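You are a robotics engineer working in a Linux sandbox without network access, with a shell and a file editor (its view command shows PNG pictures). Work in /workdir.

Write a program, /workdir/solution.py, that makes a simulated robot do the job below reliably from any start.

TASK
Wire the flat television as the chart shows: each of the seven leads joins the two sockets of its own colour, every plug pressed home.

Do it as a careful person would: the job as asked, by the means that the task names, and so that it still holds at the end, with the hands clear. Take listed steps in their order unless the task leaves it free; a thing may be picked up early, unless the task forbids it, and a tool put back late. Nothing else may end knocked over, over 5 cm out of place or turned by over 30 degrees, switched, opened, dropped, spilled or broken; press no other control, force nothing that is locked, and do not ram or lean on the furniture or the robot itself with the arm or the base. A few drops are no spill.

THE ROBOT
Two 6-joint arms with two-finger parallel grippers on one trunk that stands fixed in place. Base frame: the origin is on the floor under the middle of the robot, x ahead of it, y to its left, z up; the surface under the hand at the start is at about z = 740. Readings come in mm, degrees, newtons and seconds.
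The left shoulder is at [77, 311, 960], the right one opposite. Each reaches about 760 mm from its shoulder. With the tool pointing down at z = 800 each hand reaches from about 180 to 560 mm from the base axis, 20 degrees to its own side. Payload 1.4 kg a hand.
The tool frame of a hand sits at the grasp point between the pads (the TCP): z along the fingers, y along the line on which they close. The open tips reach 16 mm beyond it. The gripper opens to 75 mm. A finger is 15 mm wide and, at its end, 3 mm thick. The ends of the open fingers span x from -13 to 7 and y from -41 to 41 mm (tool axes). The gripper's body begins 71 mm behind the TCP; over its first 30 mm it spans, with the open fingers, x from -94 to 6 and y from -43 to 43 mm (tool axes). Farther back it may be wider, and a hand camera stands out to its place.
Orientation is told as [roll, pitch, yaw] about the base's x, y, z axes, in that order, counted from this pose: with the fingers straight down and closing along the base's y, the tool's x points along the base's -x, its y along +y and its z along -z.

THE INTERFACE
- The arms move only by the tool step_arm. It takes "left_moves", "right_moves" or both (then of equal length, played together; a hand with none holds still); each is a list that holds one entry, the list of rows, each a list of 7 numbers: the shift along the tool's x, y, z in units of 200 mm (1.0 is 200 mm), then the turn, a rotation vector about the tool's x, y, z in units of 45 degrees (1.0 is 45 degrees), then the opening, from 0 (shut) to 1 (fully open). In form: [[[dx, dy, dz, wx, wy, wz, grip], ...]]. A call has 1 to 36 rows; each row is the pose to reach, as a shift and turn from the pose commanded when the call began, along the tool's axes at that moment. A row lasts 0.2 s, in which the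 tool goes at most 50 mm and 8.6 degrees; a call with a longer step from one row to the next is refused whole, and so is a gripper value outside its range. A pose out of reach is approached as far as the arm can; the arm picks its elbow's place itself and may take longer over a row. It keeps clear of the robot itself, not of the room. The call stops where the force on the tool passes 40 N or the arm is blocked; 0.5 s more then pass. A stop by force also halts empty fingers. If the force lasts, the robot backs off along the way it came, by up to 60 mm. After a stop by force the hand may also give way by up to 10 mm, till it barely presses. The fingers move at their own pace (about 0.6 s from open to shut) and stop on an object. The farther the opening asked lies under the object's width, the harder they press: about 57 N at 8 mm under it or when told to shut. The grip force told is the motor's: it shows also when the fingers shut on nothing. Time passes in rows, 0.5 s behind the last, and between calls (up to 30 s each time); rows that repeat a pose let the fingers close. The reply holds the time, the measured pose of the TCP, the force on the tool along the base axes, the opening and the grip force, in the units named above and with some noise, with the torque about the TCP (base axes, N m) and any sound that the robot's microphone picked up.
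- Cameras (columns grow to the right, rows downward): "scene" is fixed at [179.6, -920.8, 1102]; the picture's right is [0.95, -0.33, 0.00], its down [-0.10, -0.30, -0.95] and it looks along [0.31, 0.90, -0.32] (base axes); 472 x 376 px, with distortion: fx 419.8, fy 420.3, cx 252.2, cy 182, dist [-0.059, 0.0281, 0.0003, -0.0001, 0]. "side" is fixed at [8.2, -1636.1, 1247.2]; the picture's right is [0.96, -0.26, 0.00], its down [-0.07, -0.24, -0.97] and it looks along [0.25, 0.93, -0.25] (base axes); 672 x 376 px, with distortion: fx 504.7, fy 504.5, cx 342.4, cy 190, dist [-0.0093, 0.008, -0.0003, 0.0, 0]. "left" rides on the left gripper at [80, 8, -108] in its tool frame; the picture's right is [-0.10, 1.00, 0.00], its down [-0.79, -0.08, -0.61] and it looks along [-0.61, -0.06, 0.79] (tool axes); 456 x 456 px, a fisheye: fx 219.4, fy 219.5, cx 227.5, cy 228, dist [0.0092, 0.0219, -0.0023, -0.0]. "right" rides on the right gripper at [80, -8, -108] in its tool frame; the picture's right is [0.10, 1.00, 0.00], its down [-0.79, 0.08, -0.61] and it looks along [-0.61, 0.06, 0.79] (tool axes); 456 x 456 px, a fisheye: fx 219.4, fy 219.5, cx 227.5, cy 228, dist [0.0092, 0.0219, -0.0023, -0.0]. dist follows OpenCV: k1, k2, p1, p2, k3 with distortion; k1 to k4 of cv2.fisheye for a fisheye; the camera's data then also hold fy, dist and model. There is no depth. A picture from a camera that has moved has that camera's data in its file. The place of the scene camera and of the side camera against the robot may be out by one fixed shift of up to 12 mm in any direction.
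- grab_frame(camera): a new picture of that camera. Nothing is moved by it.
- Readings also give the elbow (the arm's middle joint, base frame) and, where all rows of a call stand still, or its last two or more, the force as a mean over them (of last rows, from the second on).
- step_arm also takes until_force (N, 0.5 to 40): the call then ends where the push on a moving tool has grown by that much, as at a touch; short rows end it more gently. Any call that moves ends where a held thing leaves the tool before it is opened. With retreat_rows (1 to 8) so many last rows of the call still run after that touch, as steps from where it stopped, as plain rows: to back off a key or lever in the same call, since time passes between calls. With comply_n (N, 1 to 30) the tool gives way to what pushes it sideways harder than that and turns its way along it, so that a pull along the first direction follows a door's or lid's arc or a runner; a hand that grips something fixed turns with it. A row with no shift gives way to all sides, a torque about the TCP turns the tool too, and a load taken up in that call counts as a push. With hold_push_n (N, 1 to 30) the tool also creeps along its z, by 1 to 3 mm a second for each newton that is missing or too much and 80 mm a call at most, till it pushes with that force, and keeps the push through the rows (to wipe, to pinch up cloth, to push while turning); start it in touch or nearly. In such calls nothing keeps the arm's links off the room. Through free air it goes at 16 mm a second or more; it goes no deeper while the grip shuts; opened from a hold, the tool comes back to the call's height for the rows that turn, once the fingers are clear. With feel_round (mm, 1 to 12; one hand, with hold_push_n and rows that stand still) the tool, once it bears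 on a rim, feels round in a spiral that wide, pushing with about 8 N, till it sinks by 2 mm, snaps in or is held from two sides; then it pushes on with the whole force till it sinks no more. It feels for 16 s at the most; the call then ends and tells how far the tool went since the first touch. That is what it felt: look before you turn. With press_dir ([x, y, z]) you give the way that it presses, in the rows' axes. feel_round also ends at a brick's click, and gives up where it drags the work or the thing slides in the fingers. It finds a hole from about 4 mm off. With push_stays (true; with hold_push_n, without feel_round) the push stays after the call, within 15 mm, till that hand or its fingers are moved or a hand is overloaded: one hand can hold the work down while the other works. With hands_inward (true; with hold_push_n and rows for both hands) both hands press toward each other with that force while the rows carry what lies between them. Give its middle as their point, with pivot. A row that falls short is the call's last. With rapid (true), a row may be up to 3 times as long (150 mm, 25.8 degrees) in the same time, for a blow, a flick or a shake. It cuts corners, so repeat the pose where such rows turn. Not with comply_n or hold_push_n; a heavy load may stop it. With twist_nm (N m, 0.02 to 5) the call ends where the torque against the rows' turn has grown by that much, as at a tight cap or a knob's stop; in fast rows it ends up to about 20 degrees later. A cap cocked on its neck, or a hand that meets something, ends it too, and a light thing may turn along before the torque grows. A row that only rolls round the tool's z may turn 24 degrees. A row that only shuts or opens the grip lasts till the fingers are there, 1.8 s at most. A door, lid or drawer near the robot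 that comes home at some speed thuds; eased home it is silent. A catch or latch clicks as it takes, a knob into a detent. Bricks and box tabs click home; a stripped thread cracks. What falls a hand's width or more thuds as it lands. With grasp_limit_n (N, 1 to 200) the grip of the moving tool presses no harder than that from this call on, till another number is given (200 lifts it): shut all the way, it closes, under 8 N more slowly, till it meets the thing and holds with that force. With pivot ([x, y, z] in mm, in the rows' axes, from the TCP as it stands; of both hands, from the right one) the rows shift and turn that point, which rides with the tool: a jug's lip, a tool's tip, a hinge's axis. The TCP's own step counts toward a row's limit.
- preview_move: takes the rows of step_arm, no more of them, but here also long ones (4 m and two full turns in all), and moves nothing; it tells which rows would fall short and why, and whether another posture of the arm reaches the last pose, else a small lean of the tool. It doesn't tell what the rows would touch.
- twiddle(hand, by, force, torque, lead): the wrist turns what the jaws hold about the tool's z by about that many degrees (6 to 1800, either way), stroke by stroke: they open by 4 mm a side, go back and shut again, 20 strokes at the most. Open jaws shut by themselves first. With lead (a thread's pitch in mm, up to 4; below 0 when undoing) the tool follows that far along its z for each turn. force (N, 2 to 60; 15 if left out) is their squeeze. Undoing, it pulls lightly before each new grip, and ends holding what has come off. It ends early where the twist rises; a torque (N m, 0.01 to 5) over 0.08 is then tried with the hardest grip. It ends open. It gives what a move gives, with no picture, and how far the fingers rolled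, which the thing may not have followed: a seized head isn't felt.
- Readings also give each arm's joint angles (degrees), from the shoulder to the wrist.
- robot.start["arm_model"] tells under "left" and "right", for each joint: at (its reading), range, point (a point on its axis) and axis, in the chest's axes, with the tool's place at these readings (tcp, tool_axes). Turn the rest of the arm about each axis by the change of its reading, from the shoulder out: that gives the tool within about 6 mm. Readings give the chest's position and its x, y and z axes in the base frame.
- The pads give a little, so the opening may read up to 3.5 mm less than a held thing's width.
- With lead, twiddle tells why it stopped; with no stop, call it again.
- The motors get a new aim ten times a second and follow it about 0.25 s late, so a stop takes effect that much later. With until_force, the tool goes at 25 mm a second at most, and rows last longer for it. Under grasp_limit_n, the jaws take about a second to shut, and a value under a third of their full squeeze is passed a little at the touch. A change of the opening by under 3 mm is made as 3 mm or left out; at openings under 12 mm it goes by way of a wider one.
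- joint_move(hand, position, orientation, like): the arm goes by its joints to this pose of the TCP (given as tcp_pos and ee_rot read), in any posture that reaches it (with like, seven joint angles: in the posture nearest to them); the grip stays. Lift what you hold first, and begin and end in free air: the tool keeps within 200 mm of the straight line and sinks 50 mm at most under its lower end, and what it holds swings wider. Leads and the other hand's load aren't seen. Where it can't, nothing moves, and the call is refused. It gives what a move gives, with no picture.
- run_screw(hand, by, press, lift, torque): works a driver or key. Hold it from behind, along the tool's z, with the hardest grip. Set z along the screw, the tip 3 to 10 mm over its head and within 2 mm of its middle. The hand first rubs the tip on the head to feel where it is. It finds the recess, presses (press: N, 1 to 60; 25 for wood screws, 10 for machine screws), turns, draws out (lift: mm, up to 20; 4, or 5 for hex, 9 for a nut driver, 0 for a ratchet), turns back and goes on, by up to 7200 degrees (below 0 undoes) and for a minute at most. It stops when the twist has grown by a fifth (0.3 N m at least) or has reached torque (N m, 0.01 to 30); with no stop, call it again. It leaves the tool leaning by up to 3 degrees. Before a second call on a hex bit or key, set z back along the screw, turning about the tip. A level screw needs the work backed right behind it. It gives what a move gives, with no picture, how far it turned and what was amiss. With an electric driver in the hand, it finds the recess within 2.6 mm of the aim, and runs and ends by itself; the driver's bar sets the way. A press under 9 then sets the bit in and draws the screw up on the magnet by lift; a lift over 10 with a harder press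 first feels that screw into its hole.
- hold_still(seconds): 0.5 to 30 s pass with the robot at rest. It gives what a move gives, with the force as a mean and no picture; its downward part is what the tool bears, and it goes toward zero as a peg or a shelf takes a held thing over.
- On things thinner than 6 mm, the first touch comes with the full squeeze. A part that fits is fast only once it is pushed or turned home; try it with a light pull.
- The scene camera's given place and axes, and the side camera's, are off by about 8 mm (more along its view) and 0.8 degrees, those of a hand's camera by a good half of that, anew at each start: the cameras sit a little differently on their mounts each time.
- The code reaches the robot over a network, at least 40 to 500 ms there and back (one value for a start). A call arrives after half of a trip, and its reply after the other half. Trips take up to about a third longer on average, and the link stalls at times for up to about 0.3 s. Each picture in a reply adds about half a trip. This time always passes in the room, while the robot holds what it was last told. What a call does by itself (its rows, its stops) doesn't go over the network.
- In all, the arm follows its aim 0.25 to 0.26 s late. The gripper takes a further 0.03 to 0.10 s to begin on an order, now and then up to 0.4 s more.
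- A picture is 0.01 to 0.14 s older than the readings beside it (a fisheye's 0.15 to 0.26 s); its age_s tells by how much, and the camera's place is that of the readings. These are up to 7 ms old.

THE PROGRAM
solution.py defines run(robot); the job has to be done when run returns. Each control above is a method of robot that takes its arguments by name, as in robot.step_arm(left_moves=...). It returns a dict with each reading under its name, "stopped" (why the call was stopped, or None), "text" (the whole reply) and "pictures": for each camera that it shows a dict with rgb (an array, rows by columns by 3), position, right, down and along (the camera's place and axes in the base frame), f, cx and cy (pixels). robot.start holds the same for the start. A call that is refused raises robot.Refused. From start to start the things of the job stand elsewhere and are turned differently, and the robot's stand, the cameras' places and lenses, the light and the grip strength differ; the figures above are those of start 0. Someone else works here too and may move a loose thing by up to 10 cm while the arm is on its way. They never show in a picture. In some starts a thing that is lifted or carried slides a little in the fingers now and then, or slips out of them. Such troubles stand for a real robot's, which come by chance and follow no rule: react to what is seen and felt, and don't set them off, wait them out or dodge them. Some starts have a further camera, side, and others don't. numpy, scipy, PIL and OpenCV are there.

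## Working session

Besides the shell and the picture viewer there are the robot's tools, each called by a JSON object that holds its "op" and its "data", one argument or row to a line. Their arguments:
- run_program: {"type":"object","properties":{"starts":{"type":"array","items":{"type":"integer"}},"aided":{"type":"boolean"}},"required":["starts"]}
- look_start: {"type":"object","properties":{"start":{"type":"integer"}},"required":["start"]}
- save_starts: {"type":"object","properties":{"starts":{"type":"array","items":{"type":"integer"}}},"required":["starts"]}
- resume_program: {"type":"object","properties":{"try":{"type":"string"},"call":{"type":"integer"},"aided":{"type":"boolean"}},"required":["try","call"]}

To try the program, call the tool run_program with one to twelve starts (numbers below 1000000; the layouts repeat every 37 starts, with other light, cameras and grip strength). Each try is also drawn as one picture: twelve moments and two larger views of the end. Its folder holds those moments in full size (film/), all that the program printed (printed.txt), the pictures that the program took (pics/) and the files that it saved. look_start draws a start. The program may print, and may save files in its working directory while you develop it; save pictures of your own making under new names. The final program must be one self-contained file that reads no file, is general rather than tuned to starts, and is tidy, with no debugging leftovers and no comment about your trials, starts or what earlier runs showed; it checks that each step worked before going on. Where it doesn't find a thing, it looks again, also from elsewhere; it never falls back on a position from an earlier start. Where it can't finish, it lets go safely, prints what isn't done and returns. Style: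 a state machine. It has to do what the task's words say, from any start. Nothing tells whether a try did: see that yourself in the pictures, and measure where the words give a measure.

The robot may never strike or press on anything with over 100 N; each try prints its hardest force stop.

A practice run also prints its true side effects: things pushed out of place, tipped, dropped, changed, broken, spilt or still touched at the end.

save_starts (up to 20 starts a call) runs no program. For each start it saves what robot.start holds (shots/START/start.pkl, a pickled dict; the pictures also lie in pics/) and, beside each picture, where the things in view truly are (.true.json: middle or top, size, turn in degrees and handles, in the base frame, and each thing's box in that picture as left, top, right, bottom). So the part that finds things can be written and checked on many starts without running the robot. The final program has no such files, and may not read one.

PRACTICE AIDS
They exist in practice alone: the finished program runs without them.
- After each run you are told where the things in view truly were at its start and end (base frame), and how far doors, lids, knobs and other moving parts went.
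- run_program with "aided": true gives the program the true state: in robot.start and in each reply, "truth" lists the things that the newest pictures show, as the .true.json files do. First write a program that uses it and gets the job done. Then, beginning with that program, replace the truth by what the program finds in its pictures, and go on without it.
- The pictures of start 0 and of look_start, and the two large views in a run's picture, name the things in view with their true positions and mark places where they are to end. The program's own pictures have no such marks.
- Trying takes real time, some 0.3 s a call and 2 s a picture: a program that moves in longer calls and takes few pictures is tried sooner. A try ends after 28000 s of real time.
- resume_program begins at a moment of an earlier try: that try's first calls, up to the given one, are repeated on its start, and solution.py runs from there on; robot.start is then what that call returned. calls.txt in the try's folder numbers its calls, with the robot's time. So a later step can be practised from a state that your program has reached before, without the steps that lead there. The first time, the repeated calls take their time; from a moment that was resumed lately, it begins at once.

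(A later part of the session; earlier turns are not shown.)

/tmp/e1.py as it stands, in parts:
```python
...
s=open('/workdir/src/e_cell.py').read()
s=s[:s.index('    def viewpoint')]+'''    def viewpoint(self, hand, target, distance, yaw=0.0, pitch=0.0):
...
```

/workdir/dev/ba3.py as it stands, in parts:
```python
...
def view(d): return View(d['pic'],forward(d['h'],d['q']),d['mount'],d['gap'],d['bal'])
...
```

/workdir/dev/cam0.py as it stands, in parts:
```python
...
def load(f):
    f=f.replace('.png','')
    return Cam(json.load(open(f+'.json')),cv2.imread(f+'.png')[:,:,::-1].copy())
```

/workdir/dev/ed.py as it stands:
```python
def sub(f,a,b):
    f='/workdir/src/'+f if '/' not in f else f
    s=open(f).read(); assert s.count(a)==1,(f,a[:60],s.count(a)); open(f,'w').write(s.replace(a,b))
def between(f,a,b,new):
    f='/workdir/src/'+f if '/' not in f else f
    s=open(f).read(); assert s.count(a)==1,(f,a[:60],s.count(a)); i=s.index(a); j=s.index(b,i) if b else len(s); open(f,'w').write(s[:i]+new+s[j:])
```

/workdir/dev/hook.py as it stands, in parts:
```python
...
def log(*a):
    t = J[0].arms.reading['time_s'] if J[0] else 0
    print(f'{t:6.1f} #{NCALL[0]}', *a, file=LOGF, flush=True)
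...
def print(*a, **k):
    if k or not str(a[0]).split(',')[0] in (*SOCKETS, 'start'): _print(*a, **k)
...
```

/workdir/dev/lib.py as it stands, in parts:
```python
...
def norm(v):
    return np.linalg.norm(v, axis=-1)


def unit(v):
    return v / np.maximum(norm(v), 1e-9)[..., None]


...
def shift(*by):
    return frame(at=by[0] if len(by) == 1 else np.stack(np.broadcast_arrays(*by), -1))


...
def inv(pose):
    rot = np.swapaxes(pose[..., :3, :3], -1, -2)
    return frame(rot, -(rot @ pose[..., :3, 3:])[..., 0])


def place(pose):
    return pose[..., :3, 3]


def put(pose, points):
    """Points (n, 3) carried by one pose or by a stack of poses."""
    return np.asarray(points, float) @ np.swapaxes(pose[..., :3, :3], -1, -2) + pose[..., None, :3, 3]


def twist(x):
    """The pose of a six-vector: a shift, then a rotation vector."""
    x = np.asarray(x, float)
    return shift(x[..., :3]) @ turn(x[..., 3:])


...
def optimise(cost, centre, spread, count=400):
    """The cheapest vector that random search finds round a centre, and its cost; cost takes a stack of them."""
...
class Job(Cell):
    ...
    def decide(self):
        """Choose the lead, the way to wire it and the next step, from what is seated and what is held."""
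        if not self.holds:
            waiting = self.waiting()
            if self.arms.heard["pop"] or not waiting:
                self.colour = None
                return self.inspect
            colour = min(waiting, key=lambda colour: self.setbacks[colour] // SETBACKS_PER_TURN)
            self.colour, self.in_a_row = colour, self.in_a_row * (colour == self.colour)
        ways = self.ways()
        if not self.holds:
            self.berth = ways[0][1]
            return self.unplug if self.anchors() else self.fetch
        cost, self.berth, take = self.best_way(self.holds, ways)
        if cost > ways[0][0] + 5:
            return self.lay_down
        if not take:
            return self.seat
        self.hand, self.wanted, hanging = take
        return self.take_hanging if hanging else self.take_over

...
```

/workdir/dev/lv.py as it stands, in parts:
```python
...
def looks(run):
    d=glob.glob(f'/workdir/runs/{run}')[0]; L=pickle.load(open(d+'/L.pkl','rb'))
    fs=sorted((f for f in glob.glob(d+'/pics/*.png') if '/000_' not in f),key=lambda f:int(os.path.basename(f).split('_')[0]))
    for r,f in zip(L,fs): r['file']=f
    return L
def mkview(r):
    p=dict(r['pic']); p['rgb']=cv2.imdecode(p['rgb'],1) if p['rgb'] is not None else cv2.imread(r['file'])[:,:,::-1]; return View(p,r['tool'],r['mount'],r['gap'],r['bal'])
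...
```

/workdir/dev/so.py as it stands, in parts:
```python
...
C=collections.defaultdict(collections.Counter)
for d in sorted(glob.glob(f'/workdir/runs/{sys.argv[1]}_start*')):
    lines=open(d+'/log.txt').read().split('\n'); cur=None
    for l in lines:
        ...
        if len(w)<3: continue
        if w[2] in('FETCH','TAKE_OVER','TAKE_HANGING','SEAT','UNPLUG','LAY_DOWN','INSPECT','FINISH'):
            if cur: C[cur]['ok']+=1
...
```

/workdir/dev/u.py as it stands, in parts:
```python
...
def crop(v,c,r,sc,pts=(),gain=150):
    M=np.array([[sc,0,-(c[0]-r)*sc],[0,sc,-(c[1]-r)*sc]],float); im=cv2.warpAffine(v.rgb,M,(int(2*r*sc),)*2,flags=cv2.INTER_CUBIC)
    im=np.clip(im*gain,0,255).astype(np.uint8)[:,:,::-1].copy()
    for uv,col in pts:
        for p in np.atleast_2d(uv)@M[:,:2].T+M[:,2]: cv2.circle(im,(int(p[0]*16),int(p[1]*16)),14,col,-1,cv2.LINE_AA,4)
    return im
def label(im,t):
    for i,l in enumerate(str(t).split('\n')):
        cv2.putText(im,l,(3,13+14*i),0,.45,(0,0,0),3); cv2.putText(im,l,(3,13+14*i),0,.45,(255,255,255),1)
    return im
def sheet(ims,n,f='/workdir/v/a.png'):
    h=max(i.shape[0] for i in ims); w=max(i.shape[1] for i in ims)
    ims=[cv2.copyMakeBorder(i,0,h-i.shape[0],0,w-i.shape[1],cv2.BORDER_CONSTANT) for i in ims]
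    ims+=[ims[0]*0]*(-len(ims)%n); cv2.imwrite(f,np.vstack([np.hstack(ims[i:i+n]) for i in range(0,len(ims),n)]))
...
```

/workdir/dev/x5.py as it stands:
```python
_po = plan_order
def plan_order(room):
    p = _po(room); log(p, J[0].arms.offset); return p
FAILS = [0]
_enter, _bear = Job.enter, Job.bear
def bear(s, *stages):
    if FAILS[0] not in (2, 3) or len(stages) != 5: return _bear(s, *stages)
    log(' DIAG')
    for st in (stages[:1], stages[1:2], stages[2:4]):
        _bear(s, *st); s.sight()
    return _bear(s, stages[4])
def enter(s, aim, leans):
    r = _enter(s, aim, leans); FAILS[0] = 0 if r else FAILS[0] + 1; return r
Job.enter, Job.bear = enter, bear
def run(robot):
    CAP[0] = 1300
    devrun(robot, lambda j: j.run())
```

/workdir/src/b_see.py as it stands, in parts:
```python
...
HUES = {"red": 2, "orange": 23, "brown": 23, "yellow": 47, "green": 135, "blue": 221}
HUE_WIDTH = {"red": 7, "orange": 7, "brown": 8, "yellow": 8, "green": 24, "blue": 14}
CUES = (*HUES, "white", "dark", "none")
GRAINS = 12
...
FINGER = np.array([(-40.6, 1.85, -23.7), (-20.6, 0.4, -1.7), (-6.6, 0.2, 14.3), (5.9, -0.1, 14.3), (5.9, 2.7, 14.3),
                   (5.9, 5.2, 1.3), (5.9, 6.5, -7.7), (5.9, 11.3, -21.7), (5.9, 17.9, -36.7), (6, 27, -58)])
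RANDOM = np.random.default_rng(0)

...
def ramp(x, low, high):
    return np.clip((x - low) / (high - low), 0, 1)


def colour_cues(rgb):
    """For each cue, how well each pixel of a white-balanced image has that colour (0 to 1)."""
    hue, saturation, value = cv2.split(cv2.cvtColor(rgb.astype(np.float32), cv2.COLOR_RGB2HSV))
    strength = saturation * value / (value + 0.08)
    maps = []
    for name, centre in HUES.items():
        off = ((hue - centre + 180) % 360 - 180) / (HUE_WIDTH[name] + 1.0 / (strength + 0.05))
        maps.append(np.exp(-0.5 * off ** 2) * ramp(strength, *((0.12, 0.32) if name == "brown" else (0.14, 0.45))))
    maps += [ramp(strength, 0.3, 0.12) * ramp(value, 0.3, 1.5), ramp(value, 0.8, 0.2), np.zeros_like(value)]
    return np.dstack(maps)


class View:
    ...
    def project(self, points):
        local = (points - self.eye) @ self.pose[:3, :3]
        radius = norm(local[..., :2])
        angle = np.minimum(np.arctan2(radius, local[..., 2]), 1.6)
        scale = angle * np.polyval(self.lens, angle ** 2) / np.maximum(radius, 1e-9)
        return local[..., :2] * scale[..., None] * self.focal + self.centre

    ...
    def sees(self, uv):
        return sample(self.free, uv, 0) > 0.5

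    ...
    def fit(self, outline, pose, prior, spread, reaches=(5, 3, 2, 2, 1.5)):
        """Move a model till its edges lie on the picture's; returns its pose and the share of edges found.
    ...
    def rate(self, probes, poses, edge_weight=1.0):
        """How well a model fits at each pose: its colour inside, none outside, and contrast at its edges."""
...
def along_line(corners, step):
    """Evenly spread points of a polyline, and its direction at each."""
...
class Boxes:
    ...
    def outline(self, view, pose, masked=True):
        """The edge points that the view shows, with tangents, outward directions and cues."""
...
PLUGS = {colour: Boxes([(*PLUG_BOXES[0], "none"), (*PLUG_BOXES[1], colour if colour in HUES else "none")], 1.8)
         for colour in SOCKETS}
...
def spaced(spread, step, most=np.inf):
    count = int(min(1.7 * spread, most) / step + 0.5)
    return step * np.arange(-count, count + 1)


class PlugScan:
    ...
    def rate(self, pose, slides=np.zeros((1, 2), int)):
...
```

```bash
cd /workdir && sed -n '/^def finger_outline/,/^class Boxes/p;/^PLUG_TIP/,/^def axis_plane/p' src/b_see.py
```

```text
def finger_outline(gap, side, root=False):
    corners = np.vstack([FINGER, [(-60, 3, -58)]]) if root else FINGER[:-1]
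    return (corners + [0, gap / 2, 0]) * [1, side, 1]


def along_line(corners, step):
    """Evenly spread points of a polyline, and its direction at each."""
    points, tangents = [], []
    for a, b in zip(corners[:-1], corners[1:]):
        count = max(1, round(norm(b - a) / step))
        points += [a + (b - a) * (i + 0.5) / count for i in range(count)]
        tangents += [unit(b - a)] * count
    return np.array(points), np.array(tangents)


def calibrate_mount(view, nominal):
    """The camera's true place on the tool, from where its own open fingers show."""
    parts = []
    for side in (1, -1):
        corners = put(inv(nominal), finger_outline(view.gap, side))
        for stretch, step in ((corners[:3], 2.5), (corners[2:6], 1.0), (corners[5:], 2.0)):
            points, tangent = along_line(stretch, step)
            parts.append((points, tangent, side * unit(np.cross(tangent, points))))
    points, tangent, outward = (np.vstack(part) for part in zip(*parts))
    cue = np.full(len(points), CUES.index("dark"))
    spread = np.array([3, 3, 5, 0.4, 0.4, 0.4])
    pose, _ = view.search((points - 1.5 * outward, points + 1.5 * outward, cue, points[:0], cue[:0]), view.pose, spread)
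    pose, found = view.fit(lambda *_: (points, tangent, outward, cue), pose, view.pose, 2 * spread, (4, 3, 2, 2, 1.5))
    return nominal @ inv(pose) @ view.pose, found


class Boxes:
PLUG_TIP, PLUG_BACK, SEAT_HEIGHT = 17.0, 10.0, 10.0
PLUG_BOXES = (((0, 0, 13.5), (6.1, 12.1, 7.1)), ((0, 0, 0), (12.9, 16, 20)))
PLUG_RODS = ((2.85, -10, -14.4), (1.6, -14.4, -24))
PLUGS = {colour: Boxes([(*PLUG_BOXES[0], "none"), (*PLUG_BOXES[1], colour if colour in HUES else "none")], 1.8)
         for colour in SOCKETS}
PLUG_SKETCH = Boxes([(*box, "dark") for box in (*PLUG_BOXES, ((0, 0, -18), (3, 3, 16)))], 3.5)
OPPONENT = unit(np.array([(1, 1, 1), (1, -1, 0), (1, 1, -2.0)]))


def roll_between(a, b):
    """How far plug b is turned about its axis against plug a; half a turn makes no difference."""
    return (heading((inv(a) @ b)[..., :3, 0]) + 90) % 180 - 90


def plug_faces(eye):
    """The corners of the eight faces that a plug turns to an eye: tongue, body, then boot and cable."""
    faces, square, across = [], np.array([(1, 1), (1, -1), (-1, -1), (-1, 1)]), unit(np.cross(Z, eye))
    for middle, size in PLUG_BOXES:
        for axis, side in enumerate(np.where(eye > middle, 1, -1)):
            faces.append(middle + np.roll(np.c_[np.full(4, side), square * [1, side]], axis, 1) * size / 2)
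    for radius, near, far in PLUG_RODS:
        faces.append(np.outer([near, far, far, near], Z) + np.outer(square[:, 0] * radius, across))
    return np.vstack(faces)


class PlugPatch:
    """The part of a picture round a plug, to be matched by a drawing of that plug."""

    def __init__(self, view, colour, pose):
        uv = view.project(put(pose, [(x, y, z) for x in (-9, 9) for y in (-9, 9) for z in (-21, 18)]))
        limit = np.array(view.rgb.shape[1::-1])
        self.corner = np.clip(uv.min(0) - 9, 0, limit - 20).astype(int)
        end = np.clip(uv.max(0) + 9, self.corner + 20, np.minimum(limit, self.corner + 120)).astype(int)
        box = np.s_[self.corner[1]:end[1], self.corner[0]:end[0]]
        self.view, self.shape = view, view.rgb[box].shape[:2]
        self.image = view.rgb[box].reshape(-1, 3) @ OPPONENT.T
        self.free = cv2.erode(view.free[box], np.ones((3, 3))).ravel()
        self.cue = view.cues[box][..., CUES.index(colour)].ravel()
        self.pixels = np.indices(self.shape)[::-1].reshape(2, -1).astype(np.float32)
        middle, front = view.project(put(pose, [0 * Z, PLUG_BACK * Z])) - self.corner
        along = np.clip((self.pixels.T - middle) @ unit(front - middle) / (norm(front - middle) + 3), -1.2, 1.2)
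        self.shading = np.c_[along, along ** 2 - 0.3]

    def blur(self, flat, width=1.05):
        image = np.ascontiguousarray(flat.reshape(*self.shape, -1), np.float32)
        return cv2.GaussianBlur(image, (0, 0), width).reshape(len(flat), -1)

    def draw(self, poses):
        """For each pose and face, the share of each pixel that the face covers."""
        eye = put(inv(poses[0]), [self.view.eye])[0]
        corners = self.view.project(put(poses, plug_faces(eye))).reshape(-1, 8, 4, 2) - self.corner
        normal = (unit(np.roll(corners, -1, -2) - corners)[..., ::-1] * [-1, 1]).astype(np.float32)
        inside = np.clip(normal @ self.pixels - (normal * corners).sum(-1, keepdims=True).astype(np.float32), -0.5, 0.5)
        cover, rest = np.maximum(inside[:, :, :2] + inside[:, :, 2:], 0).prod(2), 1
        for part in np.argsort([10 - eye[2], 0, eye[2] + 10]):
            cover[:, 3 * part:3 * part + 3] *= rest
            rest = rest - cover[:, 3 * part:3 * part + 3].sum(1, keepdims=True)
        return cover

    def improve(self, pose, prior, spread):
        """One step towards the pose whose drawing matches best; returns it and the mismatch before the step."""
        nudge = np.array([0.2, 0.2, 0.2, 1, 1, 1])
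        covers = self.draw(pose @ twist(np.vstack([np.zeros(6), np.diag(nudge)])))
        faces = self.blur(covers[0].T)
        through = 1 - faces.sum(1, keepdims=True)

        # What lies behind the plug is guessed from the pixels round it, and trusted as far as these are alike.
        sums = ramp(through, 0.96, 1) * np.c_[self.image, self.image ** 2, np.ones(len(faces))]
        sums = self.blur(sums, 2) + 0.01 * self.blur(sums, 6) + 1e-4 * sums.mean(0) + 1e-9
        behind, squares = np.split(sums[:, :6] / sums[:, 6:], 2, 1)
        base = np.average(self.image, 0, faces[:, 3:6].sum(1) ** 4 * self.free * (0.05 + self.cue) + 1e-6)
        noise = np.square((0.03 + 0.05 * norm(base)) * np.array([1, 0.6, 0.6]))
        variance = noise + 3 * through ** 2 * np.maximum(squares - behind ** 2, 0)

        # Each face has one shade of the body's colour, or of grey; the light may fade along the plug.
        wanted, weight = self.image - through * behind, self.free[:, None] / variance
        shades = tints = np.array([base[0] * X] * 3 + [base] * 5) + 1e-3 * X
        ridge, light = np.array([0.5, 10, 10]) / noise, np.ones((len(faces), 1))
        for _ in range(3):
            lit = faces * light
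            weighted = lit.T * weight.T[:, None]
            normal = weighted @ lit + ridge[:, None, None] * np.eye(8)
            usual = np.c_[tints[:, 0], tints[:, 1:] * np.maximum(shades[:, :1] / tints[:, :1], 0.1)]
            shades = np.linalg.solve(normal, weighted @ wanted.T[..., None] + (ridge * usual).T[..., None])[..., 0].T
            plain = faces @ shades
            trust = weight * plain * (1 - through) ** 8
            fade = np.linalg.solve(self.shading.T * (trust * plain).sum(1) @ self.shading + 2000 * np.eye(2),
                                   self.shading.T @ (trust * (wanted - plain)).sum(1))
            light = 1 + self.shading @ fade[:, None]
            residual = wanted - light * plain
            misfit = (residual ** 2 / variance).sum(1) / 4
            weight = (self.free / (1 + misfit))[:, None] / variance

        change = (covers[1:] - covers[0]) / nudge[:, None, None].astype(np.float32)
        slope = self.blur((np.c_[shades, np.ones(8)].T.astype(np.float32) @ change).T).reshape(-1, 4, 6)
        slope = np.swapaxes(slope[:, :3] * light[..., None] - slope[:, 3:] * behind[..., None], 0, 1)
        slope = slope - lit @ np.linalg.solve(normal, weighted @ slope)
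        pull = np.swapaxes(slope * weight.T[..., None], 1, 2) / 2
        away, stiffness = untwist(inv(prior) @ pose), 1 / np.square(spread)
        step = np.linalg.solve((pull @ slope).sum(0) + np.diag(stiffness),
                               1.5 * (pull @ residual.T[..., None]).sum(0)[:, 0] - stiffness * away)
        mismatch = (self.free @ (np.log1p(misfit) + np.log(variance / noise).sum(1) / 8)
                    + (ridge * np.square(shades - usual)).sum() / 4 + 2 * np.square(away) @ stiffness)
        return pose @ twist(step), mismatch


def spaced(spread, step, most=np.inf):
    count = int(min(1.7 * spread, most) / step + 0.5)
    return step * np.arange(-count, count + 1)


class PlugScan:
    """Rates sketches of a plug, slid over a picture, by the run of the edges and by the colour inside."""
    INSIDE, RIM = np.array([(x, y, z) for x in (-4, 4) for y in (-5, 5) for z in (-7, -2, 2, 7)], float), 150

    def __init__(self, view, colour):
        if colour in HUES:
            tint = view.cues[..., CUES.index(colour)] - 0.7
        else:
            tint = -view.cues[..., :len(HUES)].max(-1) - ramp(view.cues[..., CUES.index("dark")], 0.7, 1)
        maps = np.moveaxis(np.dstack([view.grain, tint]) * view.free, -1, 0)
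        self.view, self.maps = view, np.pad(maps, ((0, 0), (self.RIM,) * 2, (self.RIM,) * 2))

    def rate(self, pose, slides=np.zeros((1, 2), int)):
        points, tangent, _, _ = PLUG_SKETCH.outline(self.view, pose, False)
        uv = self.view.project(put(pose, np.vstack([points, self.INSIDE])))
        grain = np.round(heading(self.view.project(put(pose, points + tangent)) - uv[:len(points)]) * GRAINS / 180) % GRAINS
        u, v = np.clip(uv + 0.5, 0, np.array(self.view.rgb.shape[1::-1]) - 1).astype(int).T + self.RIM
        spots = np.ravel_multi_index((np.r_[grain, [GRAINS] * len(self.INSIDE)].astype(int), v, u), self.maps.shape)
        group = np.r_[np.abs(tangent[:, 2]), [2] * len(self.INSIDE)] == np.arange(3)[:, None]
        weights = (group / np.maximum(group.sum(1, keepdims=True), 1)).astype(np.float32)
        across, along, tint = weights @ self.maps.take(spots[:, None] + slides @ [1, self.maps.shape[2]])
        return np.sqrt(np.maximum(across, 0.02) * np.maximum(along, 0.02)) + 0.6 * tint

    def search(self, prior, spread):
        """The pose of the best sketch among many of different sizes and turns."""
        view, width, swing = self.view, spread[:3].max(), spread[3:5].max()
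        distance, way, middle = norm(place(prior) - view.eye), unit(place(prior) - view.eye), view.project(place(prior))
        scale = width * view.focal[0] / distance
        slides = np.stack(np.meshgrid(*[spaced(1.6 * scale, 2, self.RIM - 2)] * 2), -1).reshape(-1, 2)
        best = -np.inf, prior
        for roll, depth, tilt in product(spaced(spread[5], 26, 85), spaced(width, 0.09 * distance), spaced(swing, 9)):
            rot = (turn(way, tilt) @ prior @ turn(Z, roll))[:3, :3]
            score = self.rate(frame(rot, place(prior) + depth * way), slides)
            score -= 0.01 * (np.square(norm(slides) / scale) + np.square([roll / spread[5], depth / width, tilt / swing]).sum())
            if score.max() > best[0]:
                best = score.max(), frame(rot, view.eye + (distance + depth) * view.ray(middle + slides[score.argmax()]))
        return best[1]


def find_plug(view, colour, prior, spread):
    """A plug's pose near a prior (spread: along and about the plug's axes), and how well it fits (0 to 1)."""
    model, spread, pose = PLUGS[colour], np.array(spread, float), prior
    scan = PlugScan(view, colour) if spread[:3].max() > 3 else None
    if scan:
        pose = scan.search(prior, spread)
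    patch, guesses = PlugPatch(view, colour, pose), [pose]
    pose = pose @ turn(Z, roll_between(pose, prior))
    depths = (-8, 0, 8) if spread[:3].max() > 8 else (-4, 0, 4)
    for roll in np.arange(-90, 90, 18.0):
        for depth in depths if abs(roll) < 2.5 * spread[5] else ():
            start = shift(depth * unit(place(pose) - view.eye)) @ pose @ turn(Z, roll)
            guess, _ = view.fit(model.outline, start, prior @ turn(Z, roll), np.minimum(spread, 12), (4, 3, 2, 1.5))
            if all(norm(untwist(inv(other) @ guess) / np.repeat([1.5, 5], 3)) > 1 for other in guesses):
                guesses.append(guess)
    for keep, steps in ((4, 1), (2, 3), (1, 3), (1, 4)):
        ranked = []
        for guess in guesses:
            for _ in range(steps):
                guess, mismatch = patch.improve(guess, prior, spread)
            ranked.append((mismatch, guess))
        guesses = [guess for _, guess in sorted(ranked, key=lambda entry: entry[0])[:keep]]
    found = view.fit(model.outline, guesses[0], guesses[0], np.full(6, 0.05), (1.5,))[1]
    return guesses[0], (found + scan.rate(guesses[0])[0]) / 2 if scan else found


def axis_plane(view, plug):
```

```bash
cd /workdir/dev && cat > tq.py <<'E'
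from lv import *
import re
data=[]
for d in sorted(glob.glob(f'/workdir/runs/{sys.argv[1]}_start*'),key=lambda s:int(s.split('start')[1])):
    run=os.path.basename(d); L=looks(run); txt=open(d+'/log.txt').read().split('\n')
    st=[(int(l.split()[1][1:]),l) for l in txt if len(l.split())>2 and l.split()[2] in('FETCH','TAKE_OVER','TAKE_HANGING','SEAT','UNPLUG','LAY_DOWN','INSPECT','FINISH','SETBACK')]
    out=[]
    for (n,l),(n2,l2) in zip(st,st[1:]):
        if 'TAKE_OVER' not in l: continue
        w=l.split(); taker=w[4]; R=[r for r in L if n<r['n']<=n2 and r['state']=='take_over']
        if len(R)<3: continue
        ok='SETBACK' not in l2
        P=lambda r:[f for f in r['fits'] if f[0]=='plug']
        g=R[0]; T=[r for r in R if r['h']==taker]
        if g['h']==taker: continue
        f=max(P(g),key=lambda f:f[5]); e=dict(run=run,n=n,colour=w[3],taker=taker,tilt=int(w[5]),ok=ok,giver=g,held=f[4],looks=T,why=l2[20:] if not ok else '')
        if ok:
            hold=inv(T[-1]['tool'])@P(T[-1])[-1][4]; e['hold']=hold; pt=T[-3]['tool']@hold
            dv=place(pt)-place(f[4]); dv_t=dv@T[-3]['tool'][:3,:3]
            out.append(f"{taker[0]}{'T' if e['tilt']<0 else 'B'}{np.round(dv*(1 if taker=='left' else -1)).astype(int)}".replace('[ ','[').replace('  ',' '))
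            e['dv']=dv_t
        data.append(e)
    print(run[4:],' '.join(out))
pickle.dump(data,open('/tmp/passes.pkl','wb'))
for k in(True,False):
    x=np.array([e['dv'] for e in data if e['ok'] and (e['tilt']<0)==k]); print('tongue' if k else 'body',len(x),x.mean(0),x.std(0))
E
python tq.py 030
```

```text
start1 lT[5 1 13] rB[5 4 4] lT[4 2 3] rB[-1 0 2] rB[3 -2 0] rB[-3 -1 -6] rT[-3 -1 4] lB[-2 -3 4] lT[1 -4 -1] rB[0 -6 0] rT[-2 -2 3] lT[-2 -5 4] rB[-1 -2 -2] rT[0 -3 1] lB[-2 -8 -12]
start2 lB[-5 -1 6] rT[1 0 0] lB[-2 -5 3] rT[0 -6 4] lB[3 -1 5] rB[1 -8 4] lB[ 2 -13 -1]
start4 rT[-1 -5 4] lB[2 0 4] rT[ 2 -10  5] lB[11 0 7] rT[-2 -3 0] lB[-3 -2 2] lT[3 -3 -1]
start6 rB[0 -3 -4] rB[2 -8 -4] rT[0 -4 1] lB[5 1 9] rT[-3 -3 5] lB[6 -7 -2] rT[-2 -4 14]
start8 rB[-1 -2 0] rT[0 -3 3] lB[0 -4 -2] lT[-1 -6 2] rB[1 -1 -7] lT[3 -2 -6] rB[-2 -2 0] lT[-1 1 1] rB[0 -1 -2] rT[-1 -4 6] lB[1 -1 -3] rT[-1 -4 7] lB[2 -3 4] lT[6 -4 0] rB[-2 -4 0]
start10 rT[1 -2 2] lB[-1 0 3] rT[1 0 2] lB[1 -4 1] lT[-1 -4 -1] rB[1 0 -3] lT[-2 -5 -4] rB[0 -6 -6] lT[0 -3 -3] rB[3 -7 1] lB[-1 -5 -2]
start12 rT[1 -1 -1] lB[6 -3 5] rT[-3 -9 -2] lB[4 -4 3] lT[3 -5 0] rB[2 -2 0] rT[1 -3 -1] lB[5 0 4] rT[0 -5 3] lB[4 -3 4] lT[0 -4 -1] rB[1 -6 2] rT[3 -3 6] lB[-3 -4 -5] rT[4 -1 6] lB[2 -6 -4]
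start14 lT[4 -2 -4] rB[0 -2 -1] lT[4 -8 -9] rB[-3 -4 -1] rB[-2 -8 -7] rT[-2 -9 7] lT[0 -1 -1] rT[5 -5 -4] lB[-6 -2 -5]
tongue 41 [-1.63 -0.38  4.68] [2.82 2.43 2.9 ]
body 46 [-2.4   0.16  2.46] [3.72 3.6  3.05]
```

```bash
cd /workdir/dev && cat > tq2.py <<'E'
from lv import *
D=pickle.load(open('/tmp/passes.pkl','rb'))
E=[e for e in D if e['ok'] and e['tilt']<0][2::5]
V=np.array([(-40.6,1.85,-23.7),(-20.6,.4,-1.7),(-6.6,.2,14.3),(5.9,0,14.3),(5.9,0,-24)])
W=np.array([(-40.6,11,-23.7),(-20.6,5.5,-1.7),(-6.6,2.7,14.3),(5.9,2.7,14.3),(5.9,5.2,1.3),(5.9,6.5,-7.7),(5.9,11.3,-21.7)])
ims=[]
for e in E:
    r=e['looks'][-3]; v=mkview(r); pl=r['tool']@e['hold']; g=e['giver']; G=shift(place(pl)-place(e['held']))@g['tool']; pl=shift(place(pl)-place(e['held']))@e['held']
    s=np.sign(put(inv(G),[v.eye])[0,1]); pts=[]
    for P,c in((V,(0,255,0)),(W,(0,0,255))):
        pts.append((v.project(put(G,along_line((P+[0,g['gap']/2,0])*[1,s,1],2)[0])),c))
    pts.append((v.project(put(pl,PLUGS[e['colour']].outline(v,pl)[0])),(255,0,255)))
    ims.append(label(crop(v,v.project(place(pl))+[0,-15],55,3,pts,230),f"{e['run'][4:]} {r['n']} {put(inv(G),[v.eye])[0].round()}"))
sheet(ims,4)
E
python tq2.py
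```

```text
(no output)
```

View /workdir/v/a.png

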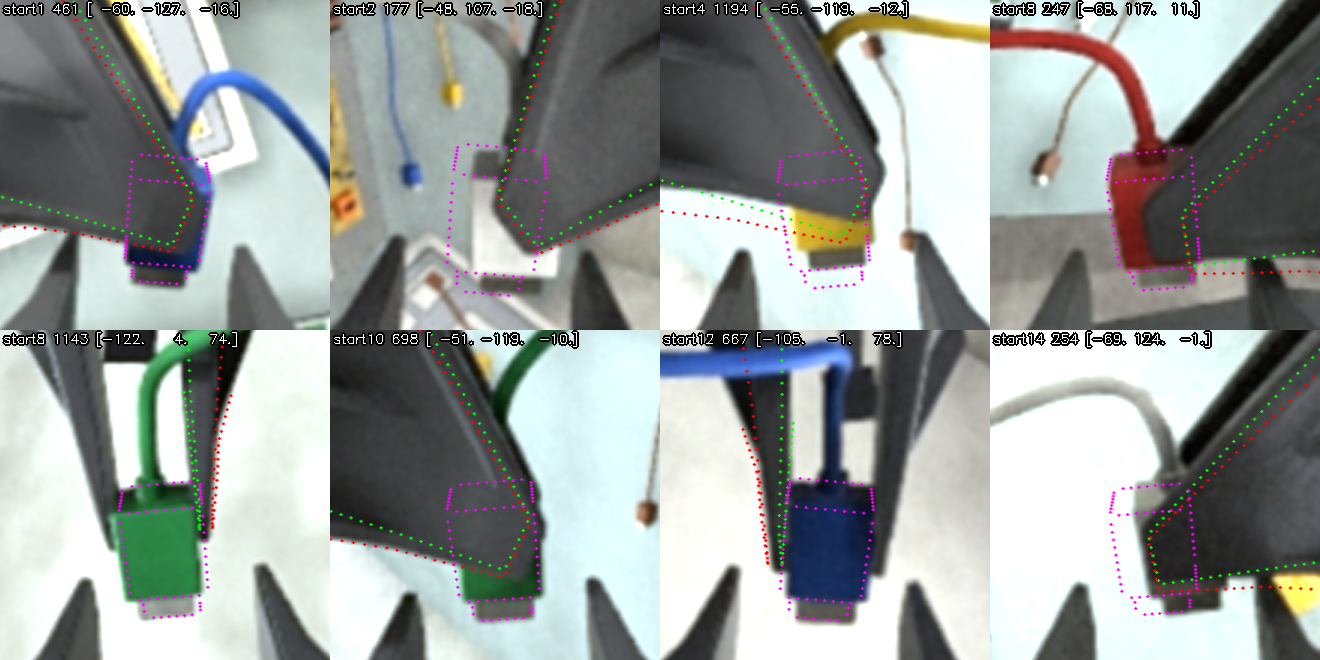

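```bash
cd /workdir/dev && python - <<'E'
from ed import *
sub('b_see.py','''class Boxes:
''','''def find_fingers(view, tool, gap, slack):
    """How far the other hand's fingers show aside of where its pose puts them, and how well they fit.

    Seen from the side, the nearer finger hides the farther.  The picture is then taken to show nothing behind them.
    """
    eye, parts = put(inv(tool), [view.eye])[0], []
    for side in (side for side in (1, -1) if side * eye[1] > -45):
        corners = (FINGER_TIP + [0, gap / 2, 0]) * [1, side, 1]
        rim = corners[cv2.convexHull(np.float32(view.project(put(tool, corners))), returnPoints=False)[:, 0]]
        points, tangent = along_line(np.vstack([rim, rim[:1]]), 1.5)
        outward = unit(np.cross(tangent, points - eye))
        outward *= np.sign((outward * (points - rim.mean(0))).sum(-1))[:, None]
        parts.append((rim, *(part[points[:, 2] > -21] for part in (points, tangent, outward))))
    points, tangent, outward = (np.vstack(part) for part in [*zip(*parts)][1:])
    cue = np.full(len(points), CUES.index("dark"))

    def outline(_, pose):
        free = view.sees(view.project(put(pose, points + 2 * outward))) & view.sees(view.project(put(pose, points - 2 * outward)))
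        return points[free], tangent[free], outward[free], cue[free]

    way = unit(place(tool) - view.eye)
    across = unit(np.cross(way, view.pose[:3, 1]))
    steps = np.stack(np.meshgrid(*[spaced(1.6 * slack, 0.7)] * 2), -1).reshape(-1, 2)
    poses = shift(steps @ [across, np.cross(way, across)]) @ tool
    inner = np.vstack([points - depth * outward for depth in (1.2, 3)])
    scores = view.rate((inner[:len(points)], points + 1.2 * outward, cue, inner, np.tile(cue, 2)), poses)
    start = poses[np.argmax(scores - 0.02 * np.square(norm(steps) / slack))]
    pose, found = view.fit(outline, start, start, np.array([1.5, 1.5, 1.5, 2, 2, 2]), (2, 2, 1.5))
    for rim, *_ in parts:
        cv2.fillPoly(view.free, [np.int32(16 * view.project(put(pose, rim)))], 0, shift=4)
    off = place(pose) - place(tool)
    return off - way * (off @ way), found


class Boxes:
''')
sub('b_see.py','''RANDOM = np''','''FINGER_TIP = np.vstack([FINGER[:8], [(5.9, 0, -23.7), (-6.6, 2.7, 14.3), (-40.6, 8, -23.7)]])
RANDOM = np''')
E
cd .. && ./build.sh dev/x5.py && cd dev && cat > tq3.py <<'E'
from lv import *
D=pickle.load(open('/tmp/passes.pkl','rb'))
res=[]
for e in D:
    g=e['giver']; T=e['looks']
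    for kind,r,G,gap in [('t',r,g['tool'],g['gap']) for r in T if r['gap']>30]+[('g',g,T[0]['tool'],T[0]['gap'])]:
        v=mkview(r); off,fo=find_fingers(v,G,gap,5); res.append((kind,e,r,G,gap,off,fo))
pickle.dump(res,open('/tmp/ff.pkl','wb'))
for kind in 'tg':
  for tg in (True,False):
    x=np.array([(q[6],norm(q[5])) for q in res if q[0]==kind and (q[1]['tilt']<0)==tg]); print(kind,'tongue' if tg else 'body',len(x),np.percentile(x[:,0],[2,10,25,50,90]),np.percentile(x[:,1],[25,50,90,98]))
E
cat > tq4.py <<'E'
from lv import *
res=pickle.load(open('/tmp/ff.pkl','rb')); rng=np.random.default_rng(int(sys.argv[2]))
sel=[q for q in res if eval(sys.argv[1],dict(globals(),k=q[0],e=q[1],r=q[2],off=norm(q[5]),fo=q[6]))]; print(len(sel))
ims=[]
for i in rng.permutation(len(sel))[:15]:
    kind,e,r,G,gap,off,fo=sel[i]; v=mkview(r); pts=[]; eye=put(inv(G),[v.eye])[0]
    for side in (s for s in (1,-1) if s*eye[1]>-45):
        c=(FINGER_TIP+[0,gap/2,0])*[1,side,1]; rim=c[cv2.convexHull(np.float32(v.project(put(G,c))),returnPoints=False)[:,0]]; P=along_line(np.vstack([rim,rim[:1]]),2.5)[0]
        pts+=[(v.project(put(G,P)),(0,160,0)),(v.project(put(shift(off)@G,P)),(0,0,255))]
    ims.append(label(crop(v,v.project(put(G,[(-5,0,0)]))[0],60,2.2,pts,200),f"{kind}{'T' if e['tilt']<0 else 'B'} {e['run'][9:]}#{r['n']} {fo:.2f} {norm(off):.0f}"))
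sheet(ims,5)
E
time python tq3.py && python tq4.py "True" 0
```

```text
t tongue 429 [0.24 0.47 0.63 0.76 0.87] [ 2.7   4.52  8.79 12.97]
t body 289 [0.34 0.46 0.57 0.63 0.75] [ 3.25  4.72 10.23 12.88]
g tongue 99 [0.   0.47 0.6  0.69 0.88] [ 4.35  6.21 11.41 18.81]
g body 61 [0.36 0.48 0.63 0.69 0.82] [2.72 3.85 6.39 7.52]
878/workdir/dev/lib.py:294: RuntimeWarning: Mean of empty slice.
  score = ((colour[:, :n] - colour[:, n:2 * n]) * both).mean(1)
numpy/_core/_methods.py:136: RuntimeWarning: invalid value encountered in divide
  ret = um.true_divide(
/workdir/dev/lib.py:300: RuntimeWarning: Mean of empty slice.
  score += edge_weight * (both * contrast / (contrast + 0.1)).mean(1)

real	1m26.675s
user	1m21.922s
sys	0m4.533s
```

View /workdir/v/a.png

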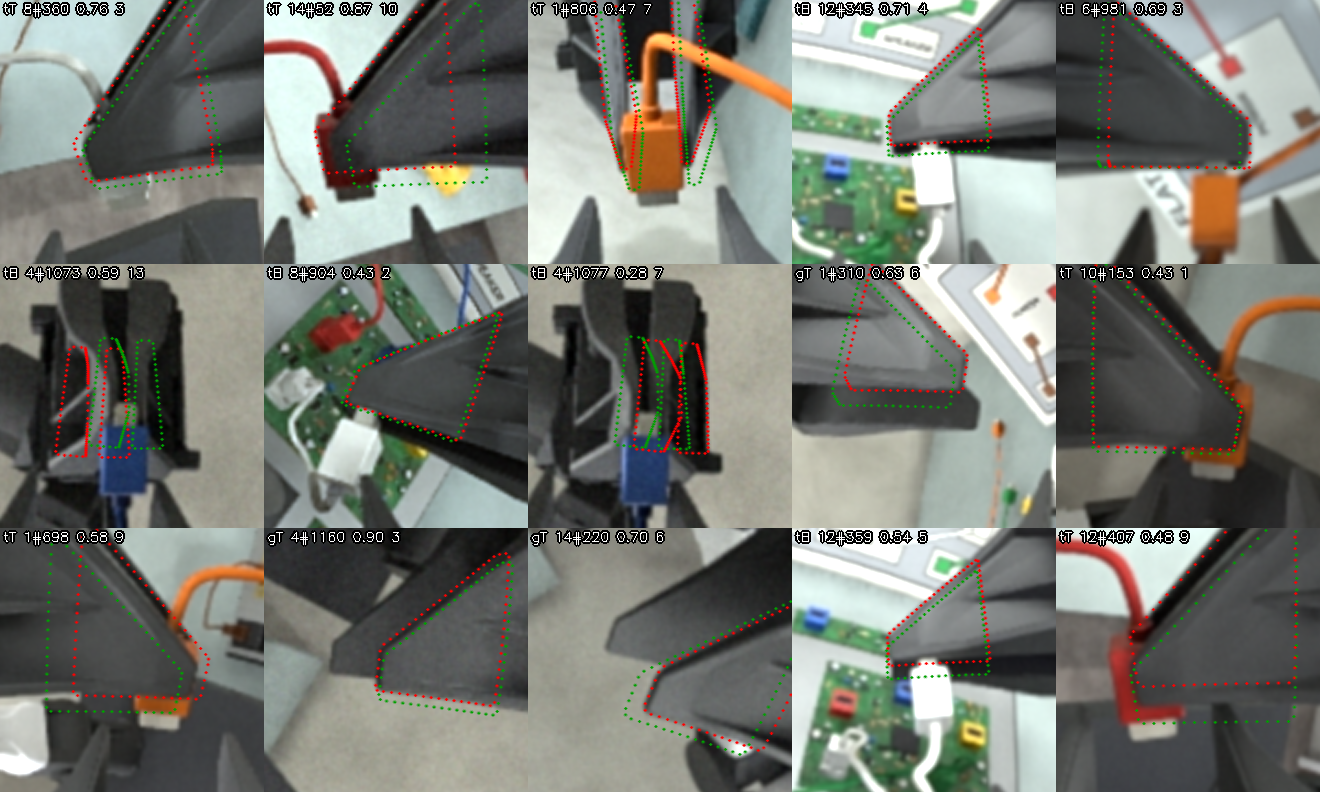

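```bash
cd /workdir/dev && python - <<'E'
from ed import *
between('b_see.py','def find_fingers(','class Boxes:','''def finger_probes(view, tool, gap):
    """Points in and round the outline that the other hand's two fingertips have together in a picture."""
    eye, fingers = put(inv(tool), [view.eye])[0], [(FINGER_TIP + [0, gap / 2, 0]) * [1, side, 1] for side in (1, -1)]
    hulls = [cv2.convexHull(np.float32(view.project(put(tool, corners))), returnPoints=False)[:, 0] for corners in fingers]
    rims, probes = [corners[hull] for corners, hull in zip(fingers, hulls)], []
    for rim, other in zip(rims, rims[::-1]):
        points, tangent = along_line(np.vstack([rim, rim[:1]]), 2)
        outward = unit(np.cross(tangent, points - eye))
        outward *= np.sign((outward * (points - rim.mean(0))).sum(-1))[:, None]
        shown = [cv2.pointPolygonTest(np.float32(view.project(put(tool, other))), uv, True) < -1
                 for uv in view.project(put(tool, points + outward))]
        probes.append(np.stack([points + depth * outward for depth in (-1.1, 1.1, -3)])[:, shown & (points[:, 2] > -21)])
    inner, outer, filling = np.concatenate(probes, 1)
    cue = np.full(len(inner), CUES.index("finger"))
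    return inner, outer, cue, filling, cue


def find_hands(views, skew, slack):
    """How far the second of two hands that face each other stands off its pose, as the first one counts it.

    Each hand's camera sees the other's fingertips from the side; returns that shift and how well they fit.
    """
    middle = shift(place(views[0].tool + views[1].tool) / 2)
    probes = [finger_probes(view, shift(way * skew) @ other.tool, other.gap) for view, other, way in zip(views, views[::-1], (1, -1))]

    def cost(x):
        moves = middle @ twist(x) @ inv(middle)
        scores = views[0].rate(probes[0], moves @ views[1].tool) + views[1].rate(probes[1], inv(moves) @ views[0].tool)
        return 0.02 * np.square((x - np.r_[skew, 0, 0, 0]) / np.repeat([slack, 2.5], 3)).sum(-1) - scores / 2

    grid = np.array([*product(*[spaced(1.4 * slack, 0.3 * slack)] * 3, [0], [0], [0])]) + np.r_[skew, 0, 0, 0]
    x, misfit = optimise(cost, grid[np.argmin(cost(grid))], np.repeat([1.3, 2], 3), 400)
    return put(middle @ twist(x) @ inv(middle), [place(views[1].tool)])[0] - place(views[1].tool), -misfit


''')
sub('b_see.py','"white", "dark", "none")','"white", "dark", "finger", "none")')
sub('b_see.py','''    maps += [ramp(strength, 0.3, 0.12) * ramp(value, 0.3, 1.5), ramp(value, 0.8, 0.2), np.zeros_like(value)]
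    return np.dstack(maps)''','''    grey, dark = ramp(strength, 0.3, 0.12), ramp(value, 0.8, 0.2)
    return np.dstack([*maps, grey * ramp(value, 0.3, 1.5), dark, dark * ramp(strength, 0.45, 0.2), 0 * value])''')
E
cd .. && ./build.sh dev/x5.py && cd dev && cat > tq3.py <<'E'
from lv import *
D=pickle.load(open('/tmp/passes.pkl','rb'))
res=[]
for e in D:
    g=e['giver']; t=e['looks'][0]; V=[mkview(t),mkview(g)]
    if abs(put(inv(g['tool']),[V[0].eye])[0,1])<60: continue
    off,fo=find_hands(V,0*Z,5); res.append((e,off,fo))
pickle.dump(res,open('/tmp/ff.pkl','wb'))
for tg in (True,False):
    x=np.array([(q[2],norm(q[1])) for q in res if (q[0]['tilt']<0)==tg]); print('tongue' if tg else 'body',len(x),np.percentile(x[:,0],[2,10,25,50,90]),np.percentile(x[:,1],[25,50,90,98]))
    x=np.array([e['dv']-off@e['looks'][0]['tool'][:3,:3] for e,off,fo in res if (e['tilt']<0)==tg and e['ok']]); print(x.mean(0),x.std(0))
E
cat > tq4.py <<'E'
from lv import *
res=pickle.load(open('/tmp/ff.pkl','rb')); rng=np.random.default_rng(int(sys.argv[2]))
sel=[q for q in res if eval(sys.argv[1],dict(globals(),e=q[0],off=norm(q[1]),fo=q[2]))]; print(len(sel))
ims=[]
for i in rng.permutation(len(sel))[:9]:
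    e,off,fo=sel[i]; V=[mkview(e['looks'][0]),mkview(e['giver'])]
    for v,o,s in zip(V,V[::-1],(1,-1)):
        P=finger_probes(v,o.tool,o.gap); P=(P[0]+P[1])/2; G=o.tool
        pts=[(v.project(put(G,P)),(0,160,0)),(v.project(put(shift(s*off)@G,P)),(0,0,255))]
        ims.append(label(crop(v,v.project(put(G,[(-5,0,0)]))[0],55,2,pts,200),f"{'T' if e['tilt']<0 else 'B'} {e['run'][9:]}#{e['n']} {fo:.2f} {norm(off):.0f}"))
sheet(ims,6)
E
time python tq3.py && python tq4.py "True" 0
```

```text
tongue 89 [1.36 1.45 1.53 1.63 1.82] [3.33 4.56 8.09 9.61]
[-3.92  0.16  3.91] [2.46 2.83 2.91]
body 40 [1.31 1.4  1.46 1.56 1.68] [3.   4.17 7.18 8.46]
[-2.63 -0.16  2.02] [2.36 2.88 2.46]
129
real	1m0.628s
user	0m58.216s
sys	0m2.539s
```

View /workdir/v/a.png

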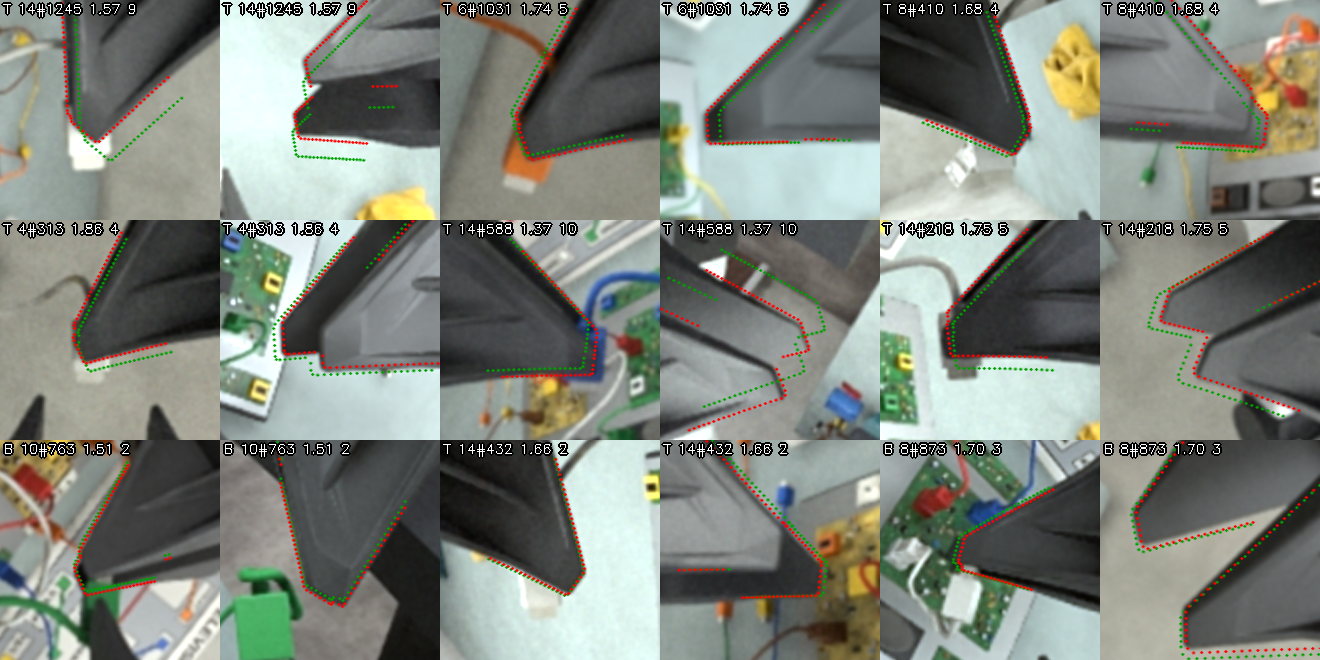

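```bash
cd /workdir/dev && cat > tb.py <<'E'
from lv import *
rows=[]
for d in sorted(glob.glob(f'/workdir/runs/{sys.argv[1]}_start*')):
    run=os.path.basename(d)
    for r in looks(run):
        P=[f for f in r['fits'] if f[0]=='plug' and f[5]>.6]
        if not P or not r['truth']: continue
        f=P[-1]; T=[np.array(t['middle']) for t in r['truth'] if t.get('name','').startswith(f[1]+' plug') and 'middle' in t]
        if not T: continue
        p=place(f[4]); t=min(T,key=lambda t:norm(t-p)); eye=place(r['tool']@r['mount'])
        if norm(t-p)>25: continue
        held=r['gap']<17
        # truth is the middle of body and tongue
        e=put(f[4],[(0,0,3.5)])[0]-t
        rows.append((run[9:]+r['h'][0],r['state'],held,f[1],norm(p-eye),e@unit(p-eye),e@r['tool'][:3,:3]))
print(len(rows))
for st in('fetch','take_hanging','take_over','seat'):
  for held,lo,hi in((1,0,999),(0,0,155),(0,155,180),(0,180,260)):
    x=[q for q in rows if q[1]==st and q[2]==held and lo<=q[4]<hi]
    if len(x)>10: print(st,held,lo,len(x),'los %.1f +- %.1f'%(np.mean([q[5] for q in x]),np.std([q[5] for q in x])),np.mean([q[6] for q in x],0))
for c in HUES: print(c,np.mean([q[5] for q in rows if q[3]==c and q[2]] or [0]).round(1),end='; ')
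print(); print({k:np.mean([q[5] for q in rows if q[0]==k and q[2]]).round(1) for k in sorted({q[0] for q in rows})})
E
python - <<'E'
from lv import *
r=looks('030_start12')[40]; print(r['truth'][:2])
E
python tb.py 030 | sed 's/np.float64//g'
```

```text
[{'name': 'brown lead', 'centre': [540.0, -261.0, 744.0], 'corners': [[635.0, -257.0, 748.0], [445.0, -265.0, 748.0], [445.0, -265.0, 748.0], [635.0, -257.0, 748.0]], 'top_z': 748.0}, {'name': 'brown plug', 'centre': [429.0, -265.0, 748.0], 'size': [13.0, 16.0, 27.0], 'yaw': -88.0, 'tilt': 90, 'foot_top_z': [740.0, 756.0]}]
0
red 0.0; orange 0.0; brown 0.0; yellow 0.0; green 0.0; blue 0.0; 
{}
```

```bash
cd /workdir/dev && sed -i "s/t\['middle'\]/t['centre']/; s/ and 'middle' in t//" tb.py && python tb.py 030 | sed 's/np.float64//g'
```

```text
1856
fetch 1 0 42 los 4.3 +- 4.7 [-3.18 -0.94  3.07]
fetch 0 0 108 los 1.6 +- 3.8 [-0.39  0.16  1.73]
fetch 0 155 70 los 1.6 +- 4.4 [ 0.34 -0.38  2.05]
fetch 0 180 45 los 2.7 +- 4.6 [-0.72 -0.72  2.69]
take_hanging 1 0 56 los 6.0 +- 4.4 [-3.98 -0.57  4.58]
take_hanging 0 0 190 los 5.1 +- 4.2 [-3.21 -0.1   4.04]
take_hanging 0 155 187 los 6.2 +- 4.1 [-3.68 -0.2   5.11]
take_hanging 0 180 364 los 10.4 +- 4.8 [-5.07  0.22  9.13]
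take_over 1 0 166 los 3.9 +- 4.5 [-0.93 -0.16  3.94]
take_over 0 0 69 los 3.4 +- 5.3 [ 0.53 -0.7   4.3 ]
take_over 0 155 44 los 3.7 +- 4.9 [ 0.33 -0.53  4.42]
take_over 0 180 38 los 5.0 +- 6.0 [-0.25 -0.86  5.29]
seat 1 0 470 los 4.7 +- 3.5 [-2.6  -0.81  3.94]
red 4.6; orange 4.5; brown 4.3; yellow 3.7; green 0.0; blue 5.3; 
{'10l': (5.9), '10r': (4.6), '12l': (-0.1), '12r': (3.8), '14l': (4.4), '14r': (6.1), '1l': (9.0), '1r': (2.3), '2l': (7.4), '2r': (0.3), '4l': (2.1), '4r': (7.2), '6l': (7.3), '6r': (6.7), '8l': (2.5), '8r': (4.5)}
```

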